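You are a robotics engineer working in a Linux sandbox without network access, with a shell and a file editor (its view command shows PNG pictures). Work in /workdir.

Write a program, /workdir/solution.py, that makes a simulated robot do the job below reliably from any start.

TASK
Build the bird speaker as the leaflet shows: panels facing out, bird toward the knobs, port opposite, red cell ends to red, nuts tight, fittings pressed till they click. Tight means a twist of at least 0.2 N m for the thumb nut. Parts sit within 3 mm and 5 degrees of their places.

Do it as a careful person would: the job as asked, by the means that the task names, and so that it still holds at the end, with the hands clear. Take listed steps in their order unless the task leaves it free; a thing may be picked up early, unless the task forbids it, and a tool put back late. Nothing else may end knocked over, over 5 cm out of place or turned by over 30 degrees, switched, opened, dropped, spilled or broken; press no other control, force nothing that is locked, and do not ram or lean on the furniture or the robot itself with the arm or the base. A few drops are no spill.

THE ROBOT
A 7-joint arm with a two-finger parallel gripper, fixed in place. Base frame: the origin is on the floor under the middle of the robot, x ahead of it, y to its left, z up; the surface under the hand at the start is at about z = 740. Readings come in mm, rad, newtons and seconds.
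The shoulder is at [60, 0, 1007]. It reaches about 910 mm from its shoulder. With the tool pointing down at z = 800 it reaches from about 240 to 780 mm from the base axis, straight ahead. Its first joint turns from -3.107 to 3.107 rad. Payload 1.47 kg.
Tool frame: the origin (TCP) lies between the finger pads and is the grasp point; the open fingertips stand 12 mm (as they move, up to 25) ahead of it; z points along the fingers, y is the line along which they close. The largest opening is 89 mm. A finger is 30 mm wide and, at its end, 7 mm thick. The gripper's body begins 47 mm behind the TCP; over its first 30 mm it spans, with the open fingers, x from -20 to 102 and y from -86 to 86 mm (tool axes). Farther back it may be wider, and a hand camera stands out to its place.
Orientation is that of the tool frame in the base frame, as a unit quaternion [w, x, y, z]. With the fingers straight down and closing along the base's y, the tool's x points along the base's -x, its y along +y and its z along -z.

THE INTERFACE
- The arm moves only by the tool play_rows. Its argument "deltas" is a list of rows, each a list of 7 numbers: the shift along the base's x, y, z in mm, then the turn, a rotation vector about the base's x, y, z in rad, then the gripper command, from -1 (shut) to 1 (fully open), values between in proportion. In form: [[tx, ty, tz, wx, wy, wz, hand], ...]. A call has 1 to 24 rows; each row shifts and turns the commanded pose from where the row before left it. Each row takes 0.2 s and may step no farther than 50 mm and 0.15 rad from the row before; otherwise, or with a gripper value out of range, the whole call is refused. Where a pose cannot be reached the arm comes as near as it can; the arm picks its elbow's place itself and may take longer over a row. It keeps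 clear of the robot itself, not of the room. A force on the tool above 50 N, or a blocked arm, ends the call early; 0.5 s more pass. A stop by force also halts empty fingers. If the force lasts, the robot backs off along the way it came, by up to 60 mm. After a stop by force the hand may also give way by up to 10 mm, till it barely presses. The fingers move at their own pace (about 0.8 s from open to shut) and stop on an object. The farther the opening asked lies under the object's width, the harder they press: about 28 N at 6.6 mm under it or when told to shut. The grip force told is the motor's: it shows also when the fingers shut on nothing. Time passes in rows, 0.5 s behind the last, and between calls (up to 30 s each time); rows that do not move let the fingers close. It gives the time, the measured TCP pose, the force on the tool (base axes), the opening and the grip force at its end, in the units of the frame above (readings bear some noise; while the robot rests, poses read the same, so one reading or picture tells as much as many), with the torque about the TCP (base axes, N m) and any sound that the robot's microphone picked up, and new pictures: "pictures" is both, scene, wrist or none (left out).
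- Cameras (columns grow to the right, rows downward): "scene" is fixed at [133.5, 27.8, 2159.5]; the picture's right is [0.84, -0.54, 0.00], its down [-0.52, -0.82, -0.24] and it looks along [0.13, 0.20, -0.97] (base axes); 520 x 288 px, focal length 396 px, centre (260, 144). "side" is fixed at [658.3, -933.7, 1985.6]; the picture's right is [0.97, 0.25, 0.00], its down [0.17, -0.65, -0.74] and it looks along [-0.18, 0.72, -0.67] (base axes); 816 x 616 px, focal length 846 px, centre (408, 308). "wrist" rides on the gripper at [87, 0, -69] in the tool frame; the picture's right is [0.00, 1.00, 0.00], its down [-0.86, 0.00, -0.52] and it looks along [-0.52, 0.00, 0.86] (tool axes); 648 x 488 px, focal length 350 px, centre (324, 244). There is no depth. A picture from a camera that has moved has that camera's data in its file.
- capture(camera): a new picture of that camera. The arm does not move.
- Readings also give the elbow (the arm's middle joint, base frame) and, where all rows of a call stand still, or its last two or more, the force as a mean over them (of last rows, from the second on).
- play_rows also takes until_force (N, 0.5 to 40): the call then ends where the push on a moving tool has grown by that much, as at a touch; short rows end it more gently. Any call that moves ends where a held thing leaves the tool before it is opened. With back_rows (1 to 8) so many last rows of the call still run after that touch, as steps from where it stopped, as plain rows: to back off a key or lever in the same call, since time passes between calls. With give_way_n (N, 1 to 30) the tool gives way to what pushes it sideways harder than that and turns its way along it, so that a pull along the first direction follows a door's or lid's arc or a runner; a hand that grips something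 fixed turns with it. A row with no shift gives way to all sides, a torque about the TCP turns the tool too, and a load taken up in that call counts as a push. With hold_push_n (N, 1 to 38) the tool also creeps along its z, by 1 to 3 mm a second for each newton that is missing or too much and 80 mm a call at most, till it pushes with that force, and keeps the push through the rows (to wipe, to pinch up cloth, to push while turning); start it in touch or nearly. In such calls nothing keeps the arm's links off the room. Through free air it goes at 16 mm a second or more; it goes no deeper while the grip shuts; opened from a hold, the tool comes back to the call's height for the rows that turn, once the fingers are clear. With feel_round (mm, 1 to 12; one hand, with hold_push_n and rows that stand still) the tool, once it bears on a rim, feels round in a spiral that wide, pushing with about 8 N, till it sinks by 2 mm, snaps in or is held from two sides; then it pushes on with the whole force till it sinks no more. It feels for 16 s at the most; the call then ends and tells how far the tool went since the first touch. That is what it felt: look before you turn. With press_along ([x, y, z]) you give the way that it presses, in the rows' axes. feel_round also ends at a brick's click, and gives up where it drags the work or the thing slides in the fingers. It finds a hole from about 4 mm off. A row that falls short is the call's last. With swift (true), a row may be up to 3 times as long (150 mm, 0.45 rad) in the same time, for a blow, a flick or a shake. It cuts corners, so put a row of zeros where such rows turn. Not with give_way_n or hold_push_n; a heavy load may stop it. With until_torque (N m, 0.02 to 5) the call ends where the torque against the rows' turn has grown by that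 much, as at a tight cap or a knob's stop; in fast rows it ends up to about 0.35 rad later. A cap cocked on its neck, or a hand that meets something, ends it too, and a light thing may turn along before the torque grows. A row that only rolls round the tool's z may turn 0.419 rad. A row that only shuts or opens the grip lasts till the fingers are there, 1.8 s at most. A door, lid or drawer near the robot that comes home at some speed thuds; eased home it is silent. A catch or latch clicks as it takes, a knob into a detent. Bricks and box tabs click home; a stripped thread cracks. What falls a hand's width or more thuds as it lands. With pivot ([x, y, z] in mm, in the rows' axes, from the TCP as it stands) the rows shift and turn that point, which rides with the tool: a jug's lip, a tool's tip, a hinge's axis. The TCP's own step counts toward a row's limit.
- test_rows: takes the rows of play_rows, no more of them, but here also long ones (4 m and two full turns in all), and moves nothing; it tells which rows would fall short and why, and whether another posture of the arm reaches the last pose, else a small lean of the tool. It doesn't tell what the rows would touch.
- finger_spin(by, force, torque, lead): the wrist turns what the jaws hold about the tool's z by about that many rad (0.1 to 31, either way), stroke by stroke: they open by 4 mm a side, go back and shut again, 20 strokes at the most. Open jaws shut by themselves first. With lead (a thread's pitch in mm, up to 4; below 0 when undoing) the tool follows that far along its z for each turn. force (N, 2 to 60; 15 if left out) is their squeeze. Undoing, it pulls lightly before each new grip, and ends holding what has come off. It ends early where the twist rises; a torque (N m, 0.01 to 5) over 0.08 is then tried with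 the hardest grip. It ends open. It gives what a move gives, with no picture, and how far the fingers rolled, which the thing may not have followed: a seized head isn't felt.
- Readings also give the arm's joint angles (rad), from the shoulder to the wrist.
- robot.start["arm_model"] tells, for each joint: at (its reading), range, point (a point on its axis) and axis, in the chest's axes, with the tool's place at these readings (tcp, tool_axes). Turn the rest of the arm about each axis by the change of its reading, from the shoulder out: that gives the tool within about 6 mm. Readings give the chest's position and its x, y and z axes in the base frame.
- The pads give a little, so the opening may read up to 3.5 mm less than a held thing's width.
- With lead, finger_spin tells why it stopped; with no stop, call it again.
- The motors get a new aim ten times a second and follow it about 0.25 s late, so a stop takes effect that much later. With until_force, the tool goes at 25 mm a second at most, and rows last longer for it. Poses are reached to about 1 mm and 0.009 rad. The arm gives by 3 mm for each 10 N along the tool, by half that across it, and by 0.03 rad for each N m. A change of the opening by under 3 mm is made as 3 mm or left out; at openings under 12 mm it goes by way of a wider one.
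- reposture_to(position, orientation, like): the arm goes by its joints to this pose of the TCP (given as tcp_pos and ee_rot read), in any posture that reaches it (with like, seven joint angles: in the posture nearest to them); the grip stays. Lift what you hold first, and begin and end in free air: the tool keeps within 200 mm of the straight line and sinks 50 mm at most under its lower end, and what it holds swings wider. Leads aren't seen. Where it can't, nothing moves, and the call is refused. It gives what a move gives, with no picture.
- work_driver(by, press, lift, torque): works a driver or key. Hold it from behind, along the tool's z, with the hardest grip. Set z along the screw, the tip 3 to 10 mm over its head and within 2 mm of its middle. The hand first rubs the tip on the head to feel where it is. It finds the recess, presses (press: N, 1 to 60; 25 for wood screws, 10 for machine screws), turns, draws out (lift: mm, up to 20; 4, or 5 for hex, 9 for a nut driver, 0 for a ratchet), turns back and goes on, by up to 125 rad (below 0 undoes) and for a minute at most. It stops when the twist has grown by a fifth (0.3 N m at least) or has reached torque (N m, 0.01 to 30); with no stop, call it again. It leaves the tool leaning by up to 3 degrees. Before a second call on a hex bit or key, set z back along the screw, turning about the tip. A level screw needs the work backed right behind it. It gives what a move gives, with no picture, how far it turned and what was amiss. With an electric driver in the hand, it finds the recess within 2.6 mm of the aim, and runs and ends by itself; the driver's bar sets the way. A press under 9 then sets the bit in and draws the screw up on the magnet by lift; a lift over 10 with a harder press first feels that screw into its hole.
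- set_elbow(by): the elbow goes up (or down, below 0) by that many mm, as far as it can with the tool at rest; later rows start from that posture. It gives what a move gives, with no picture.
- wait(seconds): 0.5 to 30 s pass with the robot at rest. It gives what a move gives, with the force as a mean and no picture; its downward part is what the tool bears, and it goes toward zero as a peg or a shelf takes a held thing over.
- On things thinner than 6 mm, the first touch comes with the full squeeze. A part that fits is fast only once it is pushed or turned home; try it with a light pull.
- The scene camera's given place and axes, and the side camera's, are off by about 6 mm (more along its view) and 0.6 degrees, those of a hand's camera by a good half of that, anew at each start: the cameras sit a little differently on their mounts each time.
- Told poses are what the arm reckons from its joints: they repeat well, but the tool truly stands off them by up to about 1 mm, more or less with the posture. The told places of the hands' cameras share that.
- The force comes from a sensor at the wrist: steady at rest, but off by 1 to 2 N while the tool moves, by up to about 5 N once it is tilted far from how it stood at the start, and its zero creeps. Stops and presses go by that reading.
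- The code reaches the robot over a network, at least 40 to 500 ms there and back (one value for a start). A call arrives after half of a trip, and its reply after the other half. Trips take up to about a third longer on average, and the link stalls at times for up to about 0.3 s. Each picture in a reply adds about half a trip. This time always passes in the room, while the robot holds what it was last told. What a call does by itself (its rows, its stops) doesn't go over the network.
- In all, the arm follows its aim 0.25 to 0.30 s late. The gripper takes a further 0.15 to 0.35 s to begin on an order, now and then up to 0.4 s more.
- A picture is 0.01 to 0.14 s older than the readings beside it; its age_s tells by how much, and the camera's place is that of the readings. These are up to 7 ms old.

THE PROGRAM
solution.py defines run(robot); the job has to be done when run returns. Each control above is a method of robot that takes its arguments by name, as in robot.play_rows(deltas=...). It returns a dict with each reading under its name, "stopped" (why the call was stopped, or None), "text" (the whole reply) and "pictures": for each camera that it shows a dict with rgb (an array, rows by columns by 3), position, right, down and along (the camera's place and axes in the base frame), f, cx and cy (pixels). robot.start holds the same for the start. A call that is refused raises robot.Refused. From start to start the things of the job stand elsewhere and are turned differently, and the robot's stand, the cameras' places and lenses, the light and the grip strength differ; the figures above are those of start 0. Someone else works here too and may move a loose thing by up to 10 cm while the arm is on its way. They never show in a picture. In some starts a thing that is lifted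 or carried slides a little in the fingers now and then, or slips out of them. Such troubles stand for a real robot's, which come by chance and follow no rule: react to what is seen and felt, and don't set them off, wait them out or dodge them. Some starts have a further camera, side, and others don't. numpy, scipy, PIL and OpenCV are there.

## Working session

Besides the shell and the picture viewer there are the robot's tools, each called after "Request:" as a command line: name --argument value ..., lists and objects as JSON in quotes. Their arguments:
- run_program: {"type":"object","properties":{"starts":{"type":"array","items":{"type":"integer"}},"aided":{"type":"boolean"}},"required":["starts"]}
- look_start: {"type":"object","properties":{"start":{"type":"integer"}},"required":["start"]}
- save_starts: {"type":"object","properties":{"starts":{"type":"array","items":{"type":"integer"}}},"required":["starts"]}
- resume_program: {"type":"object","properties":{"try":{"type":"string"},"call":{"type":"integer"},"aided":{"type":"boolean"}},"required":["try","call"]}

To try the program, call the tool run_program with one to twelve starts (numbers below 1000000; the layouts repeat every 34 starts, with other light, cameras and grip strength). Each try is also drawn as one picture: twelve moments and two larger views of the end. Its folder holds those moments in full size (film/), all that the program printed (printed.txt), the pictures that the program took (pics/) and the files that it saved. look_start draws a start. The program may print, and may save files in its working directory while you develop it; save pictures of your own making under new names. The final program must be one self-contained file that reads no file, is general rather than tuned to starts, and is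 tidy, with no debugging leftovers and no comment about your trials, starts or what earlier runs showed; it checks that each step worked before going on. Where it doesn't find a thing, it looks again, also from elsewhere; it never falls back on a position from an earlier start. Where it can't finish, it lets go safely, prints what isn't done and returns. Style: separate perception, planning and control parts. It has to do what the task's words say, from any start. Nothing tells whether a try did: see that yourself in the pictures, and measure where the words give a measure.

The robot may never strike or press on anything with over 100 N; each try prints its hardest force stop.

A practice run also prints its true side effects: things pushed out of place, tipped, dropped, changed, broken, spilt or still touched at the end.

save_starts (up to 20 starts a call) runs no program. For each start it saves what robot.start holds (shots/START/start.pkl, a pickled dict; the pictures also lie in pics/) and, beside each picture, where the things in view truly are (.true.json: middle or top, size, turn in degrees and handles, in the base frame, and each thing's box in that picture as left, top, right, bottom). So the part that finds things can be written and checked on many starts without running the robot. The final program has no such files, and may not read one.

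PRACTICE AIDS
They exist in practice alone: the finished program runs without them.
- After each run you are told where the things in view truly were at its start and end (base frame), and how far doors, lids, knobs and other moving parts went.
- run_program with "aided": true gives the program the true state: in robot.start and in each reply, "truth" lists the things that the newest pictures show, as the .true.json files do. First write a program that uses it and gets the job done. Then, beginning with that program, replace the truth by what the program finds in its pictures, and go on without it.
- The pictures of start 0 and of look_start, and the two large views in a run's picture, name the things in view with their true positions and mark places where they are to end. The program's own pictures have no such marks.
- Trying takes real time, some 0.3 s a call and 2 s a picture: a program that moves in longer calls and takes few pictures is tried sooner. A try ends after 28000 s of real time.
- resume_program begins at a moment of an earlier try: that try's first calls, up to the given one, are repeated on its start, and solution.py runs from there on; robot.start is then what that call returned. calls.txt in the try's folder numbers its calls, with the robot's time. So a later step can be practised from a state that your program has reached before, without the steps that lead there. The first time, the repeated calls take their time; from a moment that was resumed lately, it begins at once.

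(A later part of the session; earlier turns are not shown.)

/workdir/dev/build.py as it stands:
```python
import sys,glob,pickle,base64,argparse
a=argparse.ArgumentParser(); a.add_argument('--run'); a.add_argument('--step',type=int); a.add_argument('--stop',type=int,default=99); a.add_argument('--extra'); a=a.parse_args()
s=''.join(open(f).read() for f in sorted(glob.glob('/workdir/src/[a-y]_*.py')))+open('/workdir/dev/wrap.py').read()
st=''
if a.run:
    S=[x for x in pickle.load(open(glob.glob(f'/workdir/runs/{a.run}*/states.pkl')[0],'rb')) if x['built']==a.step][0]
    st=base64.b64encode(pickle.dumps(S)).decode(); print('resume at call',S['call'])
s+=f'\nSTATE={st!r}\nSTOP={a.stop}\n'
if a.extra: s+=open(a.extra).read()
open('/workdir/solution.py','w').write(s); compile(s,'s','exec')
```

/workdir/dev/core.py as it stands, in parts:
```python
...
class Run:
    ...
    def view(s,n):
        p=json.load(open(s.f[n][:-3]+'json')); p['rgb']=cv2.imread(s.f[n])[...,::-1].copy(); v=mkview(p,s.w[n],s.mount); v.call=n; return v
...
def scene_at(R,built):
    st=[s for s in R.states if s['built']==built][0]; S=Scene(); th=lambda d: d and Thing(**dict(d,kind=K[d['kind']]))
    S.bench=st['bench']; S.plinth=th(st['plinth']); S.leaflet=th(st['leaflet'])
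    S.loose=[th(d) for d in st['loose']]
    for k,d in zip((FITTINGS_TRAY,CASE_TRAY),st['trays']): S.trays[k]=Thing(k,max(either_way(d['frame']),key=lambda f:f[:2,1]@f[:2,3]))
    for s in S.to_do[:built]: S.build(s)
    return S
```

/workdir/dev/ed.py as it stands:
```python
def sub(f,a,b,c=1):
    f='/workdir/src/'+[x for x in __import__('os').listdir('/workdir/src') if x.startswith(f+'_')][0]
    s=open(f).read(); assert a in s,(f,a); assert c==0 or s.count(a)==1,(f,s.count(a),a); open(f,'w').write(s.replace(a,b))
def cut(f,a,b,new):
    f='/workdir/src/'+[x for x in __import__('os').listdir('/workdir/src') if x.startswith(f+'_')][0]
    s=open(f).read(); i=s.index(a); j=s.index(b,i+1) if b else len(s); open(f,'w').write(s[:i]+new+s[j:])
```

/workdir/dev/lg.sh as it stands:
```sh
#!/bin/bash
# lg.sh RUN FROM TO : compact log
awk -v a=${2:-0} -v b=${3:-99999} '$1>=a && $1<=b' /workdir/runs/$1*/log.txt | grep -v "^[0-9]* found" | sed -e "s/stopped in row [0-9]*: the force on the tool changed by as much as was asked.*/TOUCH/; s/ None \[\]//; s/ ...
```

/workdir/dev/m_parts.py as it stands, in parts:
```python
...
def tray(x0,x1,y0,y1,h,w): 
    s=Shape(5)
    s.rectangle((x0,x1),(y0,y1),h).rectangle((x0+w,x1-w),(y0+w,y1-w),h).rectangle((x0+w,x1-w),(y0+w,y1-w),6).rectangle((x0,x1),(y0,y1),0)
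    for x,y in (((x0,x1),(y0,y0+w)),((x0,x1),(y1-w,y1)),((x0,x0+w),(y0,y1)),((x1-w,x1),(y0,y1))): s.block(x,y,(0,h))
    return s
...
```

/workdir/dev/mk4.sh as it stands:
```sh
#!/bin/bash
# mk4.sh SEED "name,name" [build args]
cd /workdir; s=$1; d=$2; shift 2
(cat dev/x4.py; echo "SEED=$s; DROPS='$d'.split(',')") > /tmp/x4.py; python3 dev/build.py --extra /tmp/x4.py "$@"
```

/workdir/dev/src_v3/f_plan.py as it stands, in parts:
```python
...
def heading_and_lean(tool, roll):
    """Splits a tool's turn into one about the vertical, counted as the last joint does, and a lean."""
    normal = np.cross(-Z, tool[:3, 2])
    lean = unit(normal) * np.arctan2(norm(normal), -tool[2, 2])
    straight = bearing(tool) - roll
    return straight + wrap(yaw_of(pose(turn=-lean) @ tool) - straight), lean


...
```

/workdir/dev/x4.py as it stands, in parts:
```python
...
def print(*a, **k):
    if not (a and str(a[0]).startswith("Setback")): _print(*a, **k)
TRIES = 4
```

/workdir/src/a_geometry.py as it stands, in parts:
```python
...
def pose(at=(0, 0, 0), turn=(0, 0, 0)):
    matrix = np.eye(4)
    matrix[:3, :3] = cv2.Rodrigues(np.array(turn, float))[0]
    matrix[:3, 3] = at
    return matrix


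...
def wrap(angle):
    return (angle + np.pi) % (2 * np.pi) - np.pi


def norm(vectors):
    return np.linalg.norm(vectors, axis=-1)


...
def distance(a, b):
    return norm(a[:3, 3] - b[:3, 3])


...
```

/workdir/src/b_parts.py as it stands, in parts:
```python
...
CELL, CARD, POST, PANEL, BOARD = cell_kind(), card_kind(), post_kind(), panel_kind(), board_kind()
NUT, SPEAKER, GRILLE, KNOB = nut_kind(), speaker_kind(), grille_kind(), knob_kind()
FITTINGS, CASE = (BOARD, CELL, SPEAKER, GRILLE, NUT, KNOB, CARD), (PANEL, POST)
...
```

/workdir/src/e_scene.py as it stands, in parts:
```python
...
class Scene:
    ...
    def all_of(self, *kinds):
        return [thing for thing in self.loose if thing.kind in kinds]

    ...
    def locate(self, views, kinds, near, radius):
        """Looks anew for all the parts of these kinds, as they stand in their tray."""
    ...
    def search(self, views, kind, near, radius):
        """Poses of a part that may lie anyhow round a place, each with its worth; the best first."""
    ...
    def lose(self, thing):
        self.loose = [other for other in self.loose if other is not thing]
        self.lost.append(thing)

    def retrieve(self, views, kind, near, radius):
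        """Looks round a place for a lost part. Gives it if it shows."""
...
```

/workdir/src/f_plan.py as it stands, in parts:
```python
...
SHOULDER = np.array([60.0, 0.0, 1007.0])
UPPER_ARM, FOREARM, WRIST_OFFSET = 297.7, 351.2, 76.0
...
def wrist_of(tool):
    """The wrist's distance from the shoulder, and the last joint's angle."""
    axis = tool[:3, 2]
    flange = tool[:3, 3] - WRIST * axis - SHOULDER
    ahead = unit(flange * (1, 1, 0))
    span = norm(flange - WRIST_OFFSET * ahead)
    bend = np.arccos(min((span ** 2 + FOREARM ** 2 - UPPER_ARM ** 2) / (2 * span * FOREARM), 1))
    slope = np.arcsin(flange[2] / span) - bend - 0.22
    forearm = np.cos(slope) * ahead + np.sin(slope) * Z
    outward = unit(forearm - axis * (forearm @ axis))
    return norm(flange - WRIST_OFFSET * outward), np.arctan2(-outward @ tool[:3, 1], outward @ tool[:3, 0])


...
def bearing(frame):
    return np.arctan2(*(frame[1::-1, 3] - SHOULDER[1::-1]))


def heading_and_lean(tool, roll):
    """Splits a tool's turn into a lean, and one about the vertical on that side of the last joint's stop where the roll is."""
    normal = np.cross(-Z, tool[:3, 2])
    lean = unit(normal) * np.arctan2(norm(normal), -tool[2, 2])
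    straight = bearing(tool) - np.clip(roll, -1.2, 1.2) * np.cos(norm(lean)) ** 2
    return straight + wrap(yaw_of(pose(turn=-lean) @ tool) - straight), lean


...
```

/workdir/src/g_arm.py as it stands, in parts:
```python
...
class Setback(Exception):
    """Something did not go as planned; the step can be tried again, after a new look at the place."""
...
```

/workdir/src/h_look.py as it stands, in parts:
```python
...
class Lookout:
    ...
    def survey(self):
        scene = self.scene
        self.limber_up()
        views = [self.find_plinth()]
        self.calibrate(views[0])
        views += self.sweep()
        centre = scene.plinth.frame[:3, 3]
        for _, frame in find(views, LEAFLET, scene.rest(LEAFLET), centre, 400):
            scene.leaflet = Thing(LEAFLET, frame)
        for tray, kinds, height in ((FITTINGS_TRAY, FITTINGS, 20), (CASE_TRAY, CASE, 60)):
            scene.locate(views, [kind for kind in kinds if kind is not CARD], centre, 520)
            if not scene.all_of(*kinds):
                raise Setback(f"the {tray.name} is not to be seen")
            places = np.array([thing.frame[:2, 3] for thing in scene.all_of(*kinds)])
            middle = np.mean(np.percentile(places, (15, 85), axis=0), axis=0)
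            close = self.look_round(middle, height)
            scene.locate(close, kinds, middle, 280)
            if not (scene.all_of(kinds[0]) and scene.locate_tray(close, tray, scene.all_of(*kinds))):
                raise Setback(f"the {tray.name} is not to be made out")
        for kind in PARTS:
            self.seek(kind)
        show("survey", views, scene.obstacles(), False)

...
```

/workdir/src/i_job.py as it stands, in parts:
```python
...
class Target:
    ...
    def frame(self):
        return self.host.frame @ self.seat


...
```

```bash
cd /workdir && cat > /tmp/e5.py <<'EOF'
exec(open('/workdir/dev/ed.py').read())
sub('f','''    """Splits a tool's turn into a lean, and one about the vertical on that side of the last joint's stop where the roll is."""''','''    """Splits a tool's turn into one about the vertical, counted as the last joint does, and a lean."""''')
sub('f','''    straight = bearing(tool) - np.clip(roll, -1.2, 1.2) * np.cos(norm(lean)) ** 2
''','''    straight = bearing(tool) - roll
''')
sub('f','''    return norm(flange - WRIST_OFFSET * outward), np.arctan2(-outward @ tool[:3, 1], outward @ tool[:3, 0])
''','''    plumb = wrap(np.arctan2(ahead[1], ahead[0]) - np.arctan2(tool[1, 0] + tool[0, 1], tool[0, 0] - tool[1, 1]))
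    roll = plumb + wrap(np.arctan2(-outward @ tool[:3, 1], outward @ tool[:3, 0]) - plumb)
    return norm(flange - WRIST_OFFSET * outward), roll
''')
sub('h','''                raise Setback(f"the {tray.name} is not to be made out")
''','''                raise Setback(f"the {tray.name} is not to be made out")
            scene.locate(close, kinds, middle, 280)
''')
EOF
python3 /tmp/e5.py; cat > /tmp/q9.py <<'EOF'
exec(open('/workdir/dev/core.py').read())
for run in ['021_start0','021_start5','021_start10','021_start13','021_start15']:
    R=Run(run); S=scene_at(R,0); ks=sorted(R.f); tr=[int(l.split()[0]) for l in open(R.d+'/log.txt') if ' tray ' in l][:2]
    for n,kinds in zip(tr,(FITTINGS,CASE)):
        V=[R.view(k) for k in ks if k<=n][-3:]; old=S.all_of(*kinds); mid=np.mean([t.frame[:3,3] for t in old],0); out=[]
        note=lambda *a: out.append('%s%.2f'%(a[1][:2],a[2]))
        t0=time.time(); S.locate(V,kinds,mid,280)
        print(run,' '.join(out),'max move %.1f'%max(min(distance(a.frame,b.frame) for b in S.all_of(a.kind)) for a in old),'%.0fs'%(time.time()-t0))
    print('   was',' '.join(l.split()[2][:2]+re.search(r' (\d\.\d\d) ',l)[1] for l in open(R.d+'/log.txt') if ' found ' in l and int(l.split()[0]) in tr)[-200:])
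EOF
python3 /tmp/q9.py; cat > /tmp/q10.py <<'EOF'
exec(open('/workdir/dev/core.py').read())
VERBOSE=True
R=Run('026_start0')
for kind,wide,close,place in [(POST,(30,31,32),(33,35,36),(229,404,765)),(CARD,(144,145,146),(152,153,155),(469,194,755)),(GRILLE,(200,201,202),(204,205,207),(510,226,771))]:
    S=scene_at(R,0); S.lose(min(S.all_of(kind),key=lambda t:distance(t.frame,pose(SHOULDER)))); place=np.array(place,float)
    g=lambda ns:[R.view(min(k for k in R.f if k>=n)) for n in ns]; t0=time.time()
    p=S.retrieve(g(wide),kind,place,160); t1=time.time(); S.lose(p); p=S.retrieve(g(close)+g(wide)[1:2],kind,p.middle,15+kind.radius/2); print('%.0f %.0fs'%(t1-t0,time.time()-t1))
EOF
python3 /tmp/q10.py
```

```text
021_start0 to0.56 ce0.62 ce0.59 lo0.44 gr0.41 th0.60 th0.58 th0.56 th0.55 kn0.48 kn0.45 am0.39 max move 0.2 4s
021_start0 pa0.66 pa0.65 pa0.62 pa0.60 po0.44 po0.42 po0.38 po0.34 max move 1.9 8s
   was to0.55 ce0.62 ce0.60 lo0.43 gr0.38 th0.60 th0.58 th0.57 th0.57 kn0.46 kn0.45 am0.35 pa0.68 pa0.58 pa0.56 pa0.45 po0.55 po0.54 po0.45 po0.40 pa0.65 pa0.62 pa0.60 pa0.60 po0.44 po0.43 po0.39 po0.35
021_start5 to0.71 ce0.77 ce0.74 lo0.64 gr0.62 th0.72 th0.71 th0.70 th0.69 kn0.69 kn0.66 am0.52 max move 0.3 4s
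021_start5 pa0.80 pa0.77 pa0.75 pa0.73 po0.44 po0.42 po0.41 po0.35 max move 2.4 6s
   was to0.73 ce0.76 ce0.73 lo0.67 gr0.59 th0.72 th0.70 th0.70 th0.69 kn0.71 kn0.67 am0.47 pa0.76 pa0.74 pa0.66 pa0.61 po0.52 po0.48 po0.46 po0.43 pa0.76 pa0.72 pa0.72 pa0.69 po0.46 po0.44 po0.41 po0.34
021_start10 to0.60 ce0.72 ce0.68 lo0.60 gr0.56 th0.65 th0.61 th0.61 th0.56 kn0.59 kn0.58 am0.37 max move 0.9 3s
021_start10 pa0.61 pa0.61 pa0.58 pa0.52 po0.41 po0.40 po0.37 po0.29 max move 0.2 5s
   was to0.59 ce0.69 ce0.68 lo0.57 gr0.58 th0.66 th0.61 th0.60 th0.57 kn0.59 kn0.59 am0.37 pa0.65 pa0.58 pa0.47 pa0.46 po0.56 po0.46 po0.43 pa0.58 pa0.57 pa0.56 pa0.50 po0.42 po0.40 po0.39 po0.31
021_start13 to0.69 ce0.68 ce0.68 lo0.68 gr0.44 th0.63 th0.61 th0.60 th0.60 kn0.58 kn0.58 am0.35 max move 0.1 4s
021_start13 pa0.78 pa0.74 pa0.73 pa0.68 po0.49 po0.41 po0.40 po0.38 max move 2.1 6s
   was to0.69 ce0.67 ce0.67 lo0.71 gr0.50 th0.62 th0.60 th0.60 th0.60 kn0.58 kn0.57 am0.37 pa0.67 pa0.66 pa0.49 pa0.23 po0.60 po0.52 po0.52 po0.43 pa0.73 pa0.70 pa0.69 pa0.64 po0.49 po0.42 po0.42 po0.38
021_start15 to0.73 ce0.75 ce0.74 lo0.72 gr0.55 th0.71 th0.70 th0.70 th0.69 kn0.71 kn0.68 am0.48 max move 1.1 4s
021_start15 pa0.74 pa0.72 pa0.70 pa0.66 po0.55 po0.52 po0.43 po0.42 max move 3.5 5s
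   was to0.73 ce0.74 ce0.73 lo0.73 gr0.56 th0.71 th0.70 th0.70 th0.70 kn0.71 kn0.68 am0.47 pa0.72 pa0.68 pa0.50 pa0.27 po0.63 po0.52 po0.48 po0.44 pa0.70 pa0.70 pa0.65 pa0.64 po0.54 po0.51 po0.43 po0.42
search post 0.5816303914181737 [219.7 406.2 759.9] 96.13094124711961
search post 0.5811560477150893 [218.4 407.1 759. ] 101.45337402139752
search post 0.6174574527141719 [228.5 403.6 766.1] 75.80700655331549
search post 0.5833245856993287 [228.6 402.2 764.5] 75.11266471068897
42 16s
search amplifier card 1.0860816647283542 [469.9 192.5 761.1] 88.62738829905078
search amplifier card 1.0860816647283542 [469.9 192.5 761.1] 88.62738829905078
search amplifier card 0.7438480204905681 [469.9 191.2 759.9] 84.20912186805799
search amplifier card 0.7438480204905681 [469.9 191.2 759.9] 84.20912186805799
30 17s
search grille 1.165075001036683 [509.8 224.3 767.6] 9.016053164480805
search grille 1.165075001036683 [509.8 224.3 767.6] 9.016053164480805
search grille 0.9709722242229148 [510.1 223.8 767.9] 7.199473263132194
search grille 0.9709722242229148 [510.1 223.8 767.9] 7.199473263132194
11 7s
```

```bash
cd /workdir && python3 - <<'EOF'
exec(open('/workdir/dev/ed.py').read())
sub('h','''            scene.locate(close, kinds, middle, 280)
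        for kind''','''        for kind''')
EOF
sed -i 's/^TRIES = 4/TRIES = 3/' dev/x4.py; dev/mk4.sh 2 "port,bird,rosette"
```

```text
(no output)
```

Request:
run_program --starts '[0,12,8]' --aided true

```text
start 0: the program ran to its end; ended at 456 s after 86 calls; force stops 0; side effects: none; picture: runs/027_start0/film.png
truly, at the start (base frame, mm): speaker plinth middle [351.0, 387.0, 809.0], turned 163.0 degrees; corner post middle [12.0, 581.0, 796.0], turned -45.0 degrees; corner post middle [91.0, 584.0, 796.0], turned -154.0 degrees; corner post middle [152.0, 522.0, 796.0], turned 104.0 degrees; corner post middle [140.0, 454.0, 796.0], turned -45.0 degrees; bird panel middle [104.0, 631.0, 793.0], turned -45.0 degrees; port panel middle [193.0, 550.0, 793.0], turned -45.0 degrees; rosette panel middle [167.0, 695.0, 793.0], turned -45.0 degrees; rosette panel middle [252.0, 610.0, 793.0], turned -45.0 degrees; top board middle [599.0, 236.0, 761.0], turned -52.0 degrees; small loudspeaker middle [700.0, 169.0, 764.0], turned -52.0 degrees; brass grille middle [643.0, 122.0, 752.0], turned -52.0 degrees; amplifier card middle [484.0, 200.0, 771.0], turned -52.0 degrees; battery cell middle [548.0, 144.0, 755.0], turned -52.0 degrees; wooden knob middle [594.0, 75.0, 754.0], turned -52.0 degrees; battery cell middle [521.0, 123.0, 755.0], turned -52.0 degrees
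truly, at the end (base frame, mm): speaker plinth middle [351.0, 387.0, 809.0], turned 163.0 degrees; corner post middle [12.0, 581.0, 796.0], turned -45.0 degrees; corner post middle [91.0, 584.0, 796.0], turned -154.0 degrees; corner post middle [152.0, 522.0, 796.0], turned 104.0 degrees; corner post middle [140.0, 454.0, 796.0], turned -45.0 degrees; bird panel middle [103.0, 630.0, 793.0], turned -45.0 degrees; port panel middle [253.0, 421.0, 763.0], turned -170.0 degrees; rosette panel middle [167.0, 694.0, 793.0], turned -45.0 degrees; rosette panel middle [214.0, 585.0, 757.0], turned -45.0 degrees; top board middle [599.0, 236.0, 761.0], turned -52.0 degrees; small loudspeaker middle [700.0, 169.0, 764.0], turned -52.0 degrees; brass grille middle [643.0, 122.0, 752.0], turned -52.0 degrees; amplifier card middle [484.0, 200.0, 771.0], turned -52.0 degrees; battery cell middle [548.0, 144.0, 755.0], turned -52.0 degrees; wooden knob middle [594.0, 75.0, 754.0], turned -52.0 degrees; battery cell middle [521.0, 123.0, 755.0], turned -52.0 degrees
bird FAIL; rose FAIL; built 2

start 12: the program ran to its end; ended at 513 s after 102 calls; force stops 0; side effects: none; picture: runs/027_start12/film.png
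truly, at the start (base frame, mm): speaker plinth middle [325.0, 337.0, 809.0], turned 134.0 degrees; corner post middle [7.0, 565.0, 796.0], turned -43.0 degrees; corner post middle [51.0, 524.0, 796.0], turned 47.0 degrees; corner post middle [146.0, 519.0, 796.0], turned 144.0 degrees; corner post middle [139.0, 443.0, 796.0], turned -43.0 degrees; bird panel middle [97.0, 618.0, 793.0], turned -43.0 degrees; port panel middle [189.0, 540.0, 793.0], turned -43.0 degrees; rosette panel middle [158.0, 684.0, 793.0], turned -43.0 degrees; rosette panel middle [246.0, 602.0, 793.0], turned -43.0 degrees; top board middle [572.0, 191.0, 761.0], turned -52.0 degrees; small loudspeaker middle [671.0, 122.0, 764.0], turned -52.0 degrees; brass grille middle [614.0, 75.0, 752.0], turned -52.0 degrees; amplifier card middle [456.0, 156.0, 771.0], turned -52.0 degrees; battery cell middle [519.0, 100.0, 755.0], turned -53.0 degrees; wooden knob middle [563.0, 29.0, 754.0], turned -52.0 degrees; battery cell middle [492.0, 79.0, 755.0], turned -53.0 degrees
truly, at the end (base frame, mm): speaker plinth middle [325.0, 337.0, 809.0], turned 134.0 degrees; corner post middle [11.0, 567.0, 796.0], turned -43.0 degrees; corner post middle [55.0, 527.0, 796.0], turned 47.0 degrees; corner post middle [149.0, 521.0, 796.0], turned 144.0 degrees; corner post middle [143.0, 445.0, 796.0], turned -43.0 degrees; bird panel middle [99.0, 620.0, 793.0], turned -43.0 degrees; port panel middle [230.0, 569.0, 760.0], turned -42.0 degrees; rosette panel middle [158.0, 682.0, 793.0], turned -43.0 degrees; rosette panel middle [272.0, 686.0, 757.0], turned -61.0 degrees; top board middle [572.0, 191.0, 761.0], turned -52.0 degrees; small loudspeaker middle [671.0, 122.0, 764.0], turned -52.0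 degrees; brass grille middle [614.0, 75.0, 752.0], turned -52.0 degrees; amplifier card middle [456.0, 156.0, 771.0], turned -52.0 degrees; battery cell middle [519.0, 100.0, 755.0], turned -53.0 degrees; wooden knob middle [563.0, 29.0, 754.0], turned -52.0 degrees; battery cell middle [492.0, 79.0, 755.0], turned -53.0 degrees
port FAIL; bird ok; rose FAIL; built 2

start 8: the program ran to its end; ended at 683 s after 123 calls; force stops 0; side effects: none; picture: runs/027_start8/film.png
truly, at the start (base frame, mm): speaker plinth middle [395.0, 421.0, 809.0], turned -158.0 degrees; corner post middle [63.0, 617.0, 796.0], turned -43.0 degrees; corner post middle [117.0, 651.0, 796.0], turned -32.0 degrees; corner post middle [165.0, 598.0, 796.0], turned 50.0 degrees; corner post middle [194.0, 494.0, 796.0], turned -43.0 degrees; bird panel middle [153.0, 669.0, 793.0], turned -43.0 degrees; port panel middle [244.0, 591.0, 793.0], turned -43.0 degrees; rosette panel middle [215.0, 734.0, 793.0], turned -43.0 degrees; rosette panel middle [302.0, 652.0, 793.0], turned -43.0 degrees; top board middle [628.0, 265.0, 761.0], turned -51.0 degrees; small loudspeaker middle [730.0, 200.0, 764.0], turned -51.0 degrees; brass grille middle [674.0, 152.0, 752.0], turned -51.0 degrees; amplifier card middle [514.0, 227.0, 771.0], turned -51.0 degrees; battery cell middle [578.0, 173.0, 755.0], turned -51.0 degrees; wooden knob middle [625.0, 104.0, 754.0], turned -51.0 degrees; battery cell middle [552.0, 151.0, 755.0], turned -51.0 degrees
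truly, at the end (base frame, mm): speaker plinth middle [395.0, 421.0, 809.0], turned -158.0 degrees; corner post middle [63.0, 617.0, 796.0], turned -43.0 degrees; corner post middle [117.0, 651.0, 796.0], turned -32.0 degrees; corner post middle [164.0, 598.0, 796.0], turned 50.0 degrees; corner post middle [194.0, 493.0, 796.0], turned -43.0 degrees; bird panel middle [228.0, 633.0, 770.0], turned -88.0 degrees; port panel middle [275.0, 623.0, 760.0], turned -44.0 degrees; rosette panel middle [214.0, 734.0, 793.0], turned -43.0 degrees; rosette panel middle [406.0, 614.0, 756.0], turned -59.0 degrees; top board middle [628.0, 265.0, 761.0], turned -51.0 degrees; small loudspeaker middle [730.0, 200.0, 764.0], turned -51.0 degrees; brass grille middle [674.0, 152.0, 752.0], turned -51.0 degrees; amplifier card middle [514.0, 227.0, 771.0], turned -51.0 degrees; battery cell middle [578.0, 173.0, 755.0], turned -51.0 degrees; wooden knob middle [625.0, 104.0, 754.0], turned -51.0 degrees; battery cell middle [552.0, 151.0, 755.0], turned -51.0 degrees
port FAIL; bird FAIL; rose FAIL; built 3
```

```bash
cd /workdir; for r in 027_start0 027_start12 027_start8; do echo == $r; W=130 dev/lg.sh $r 20 | grep -E "DROP|SETB|search|fallen|carving|TEST|grip|plan |held|laid|hint" | grep -v "SETBACK dropped" | uniq | head -32; done
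```

```text
== 027_start0
23 plan 1.67 1.35 0.00 0.25
29 grip 7.90 27.70 [ 0.2 0.2 -0.3] [0.1 -0.3 0.4 | 3 4 0]
35 DROPPED panel bird 93.86
39 search panel 0.96 [254.7 422. 761.3] 97.70
39 fallen panel [0.74 0.59 0.74 0.59] 0.01 port
44 search panel 1.03 [255. 421.1 761.9] 96.16
44 fallen panel [0.8 0.51 0.8 0.51] 0.01 port
44 SETBACK the fallen panel cannot be taken up [255.01 421.1 761.88]
49 search panel 1.08 [255. 421.7 761.7] 83.55
49 fallen panel [0.83 0.6 0.83 0.6 ] 0.01 port
54 search panel 1.03 [255.1 421.1 761.9] 84.20
54 fallen panel [0.78 0.52 0.78 0.52] 0.01 port
54 SETBACK the fallen panel cannot be taken up [255.11 421.15 761.86]
54 TEST bird False
56 plan 0.19 0.00 0.00 0.00
62 grip 7.90 27.40 [-0.2 0.1 0. ] [-0.6 -0.3 -0.1 | -2 2 -0]
66 DROPPED panel rosette 110.24
70 search panel 0.90 [254.4 421.7 760.7] 82.58
70 fallen panel [0.68 0.65 0.68 0.65] 0.01 port
75 search panel 0.90 [256.1 420.3 760.7] 96.48
75 fallen panel [0.69 0.52 0.69 0.52] 0.01 port
75 SETBACK the fallen panel cannot be taken up [256.1 420.28 760.73]
80 search panel 1.06 [254.2 420.5 759.3] 84.31
80 fallen panel [0.81 0.59 0.81 0.6 ] 0.01 port
85 search panel 0.95 [254.9 420. 759.4] 83.32
85 fallen panel [0.76 0.53 0.76 0.53] 0.01 port
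85 SETBACK the fallen panel cannot be taken up [254.87 420.02 759.43]
85 TEST rosette False
== 027_start12
24 plan 1.60 0.00 0.00 0.00
29 grip 8.00 27.50 [0.1 0.1 0. ] [-0.1 -0.4 0.1 | -5 -1 0]
33 DROPPED panel port 92.51
37 search panel 1.15 [224.4 564.7 773.9] 65.78
37 fallen panel [0.87 0.66 0.87 0.66] 0.01 port
42 search panel 1.14 [224.2 564.5 774. ] 65.61
42 fallen panel [0.86 0.57 0.86 0.57] 0.01 port
42 SETBACK the fallen panel cannot be taken up [224.21 564.47 774.01]
46 search panel 1.11 [224.5 564.6 773.8] 65.68
46 fallen panel [0.83 0.63 0.83 0.63] 0.01 port
51 search panel 1.11 [224.3 564.5 773.9] 65.62
51 fallen panel [0.85 0.5 0.85 0.5 ] 0.01 port
51 SETBACK the fallen panel cannot be taken up [224.28 564.5 773.94]
51 TEST port False
53 plan 0.09 0.00 0.00 0.00
58 grip 8.00 28.50 [0.1 0.3 0.1] [0.4 0.3 -0.4 | -0 -0 2]
62 DROPPED panel bird 82.32
66 search panel 1.29 [ 97.8 620.7 793.4] 7.59
66 search panel 1.21 [ 97.8 620.7 793.4] 7.59
66 TEST bird True
68 plan 1.05 0.75 0.00 0.25
74 grip 8.40 28.20 [-0.3 -0.5 0.4] [0.1 -0.3 0.1 | 3 4 -0]
78 DROPPED panel rosette 130.26
82 search panel 1.16 [256.1 673.9 758.2] 78.66
82 fallen panel [0.84 0.66 0.84 0.66] 0.07 rosette
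85 search panel 1.11 [255.8 673.9 758. ] 78.44
85 fallen panel [0.82 0.56 0.82 0.56] 0.09 rosette
85 plan 17.26 1.80 0.00 1.57
90 grip 0.00 21.70 [0.8 0.7 8.9] [6.1 0.8 -7.4 | -3 6 3]
91 SETBACK the fingers missed the panel [212.63 657.14 767.79]
95 search panel 1.21 [230.9 570. 757.8] 89.88
95 fallen panel [0.92 0.62 0.92 0.62] 0.02 port
== 027_start8
23 plan 0.20 0.00 0.00 0.00
28 grip 8.00 28.20 [-0.5 -0.1 -0.2] [0.4 -0.3 0.2 | 2 -1 4]
32 DROPPED panel port 50.30
36 search panel 1.00 [272.2 620.5 775.1] 64.44
36 fallen panel [0.76 0.64 0.76 0.64] 0.01 port
41 search panel 1.04 [272.6 620.3 774.5] 65.86
41 fallen panel [0.78 0.53 0.78 0.53] 0.01 port
41 SETBACK the fallen panel cannot be taken up [272.56 620.31 774.47]
45 search panel 0.89 [272.6 620.4 774.6] 66.04
45 fallen panel [0.67 0.58 0.67 0.58] 0.01 port
50 search panel 1.07 [272.8 620.5 774.4] 66.07
50 fallen panel [0.81 0.45 0.81 0.45] 0.01 port
50 SETBACK the fallen panel cannot be taken up [272.77 620.45 774.41]
50 TEST port False
52 plan 7.51 3.51 -0.18 0.25
57 grip 8.00 27.80 [-0.6 -0.1 -0.3] [0.2 1.0 -0.6 | 3 -1 1]
61 DROPPED panel bird 126.64
65 search panel 0.99 [231.3 634.5 775. ] 69.56
65 carving [0.24 0.15 0.09 0.19]
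65 fallen panel [0.7 0.52 0.7 0.52] 0.05 bird
70 search panel 1.05 [231.1 634.5 775.5] 69.37
70 carving [0.26 0.14 0.12 0.21]
70 fallen panel [0.76 0.46 0.76 0.46] 0.08 bird
70 SETBACK the fallen panel cannot be taken up [231.09 634.45 775.54]
74 search panel 1.07 [231.4 634.1 775.5] 69.81
74 carving [0.24 0.14 0.08 0.18]
74 fallen panel [0.75 0.53 0.75 0.53] 0.04 bird
79 search panel 1.02 [231. 634.5 775.6] 69.26
79 carving [0.26 0.14 0.13 0.21]
79 fallen panel [0.75 0.47 0.75 0.47] 0.07 bird
79 SETBACK the fallen panel cannot be taken up [230.98 634.49 775.64]
79 TEST bird False
```

```bash
cd /workdir; ls; ls dev src; wc -l src/*.py; cat dev/build.py; cat dev/mk4.sh
```

```text
dev
pics
runs
shots
solution.py
src
start0
v
dev:
build.py
core.py
e1.py
e2.py
e3.py
e4.py
e5.py
ed.py
lg.sh
m_parts.py
m_plinth.py
m_plinth2.py
mk4.sh
mo.py
mont.py
mounts.pkl
mounts2.pkl
mv.py
om.py
ov.py
pa.py
plan_all.py
pv.py
rect.py
rp.sh
sl.py
src_v1
src_v2
src_v3
t1.py
t10.py
t2.py
t3.py
t4.py
t5.py
t6.py
t7.py
t8.py
t9.py
tr.sh
tt.py
wrap.py
x1.py
x2.py
x3.py
x4.py
xlib.py

src:
a_geometry.py
b_parts.py
c_fit.py
d_search.py
e_scene.py
f_plan.py
g_arm.py
h_look.py
i_job.py
   244 src/a_geometry.py
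   415 src/b_parts.py
   200 src/c_fit.py
   233 src/d_search.py
   302 src/e_scene.py
   258 src/f_plan.py
   163 src/g_arm.py
   166 src/h_look.py
   448 src/i_job.py
  2429 total
import sys,glob,pickle,base64,argparse
a=argparse.ArgumentParser(); a.add_argument('--run'); a.add_argument('--step',type=int); a.add_argument('--stop',type=int,default=99); a.add_argument('--extra'); a=a.parse_args()
s=''.join(open(f).read() for f in sorted(glob.glob('/workdir/src/[a-y]_*.py')))+open('/workdir/dev/wrap.py').read()
st=''
if a.run:
    S=[x for x in pickle.load(open(glob.glob(f'/workdir/runs/{a.run}*/states.pkl')[0],'rb')) if x['built']==a.step][0]
    st=base64.b64encode(pickle.dumps(S)).decode(); print('resume at call',S['call'])
s+=f'\nSTATE={st!r}\nSTOP={a.stop}\n'
if a.extra: s+=open(a.extra).read()
open('/workdir/solution.py','w').write(s); compile(s,'s','exec')
#!/bin/bash
# mk4.sh SEED "name,name" [build args]
cd /workdir; s=$1; d=$2; shift 2
(cat dev/x4.py; echo "SEED=$s; DROPS='$d'.split(',')") > /tmp/x4.py; python3 dev/build.py --extra /tmp/x4.py "$@"
```

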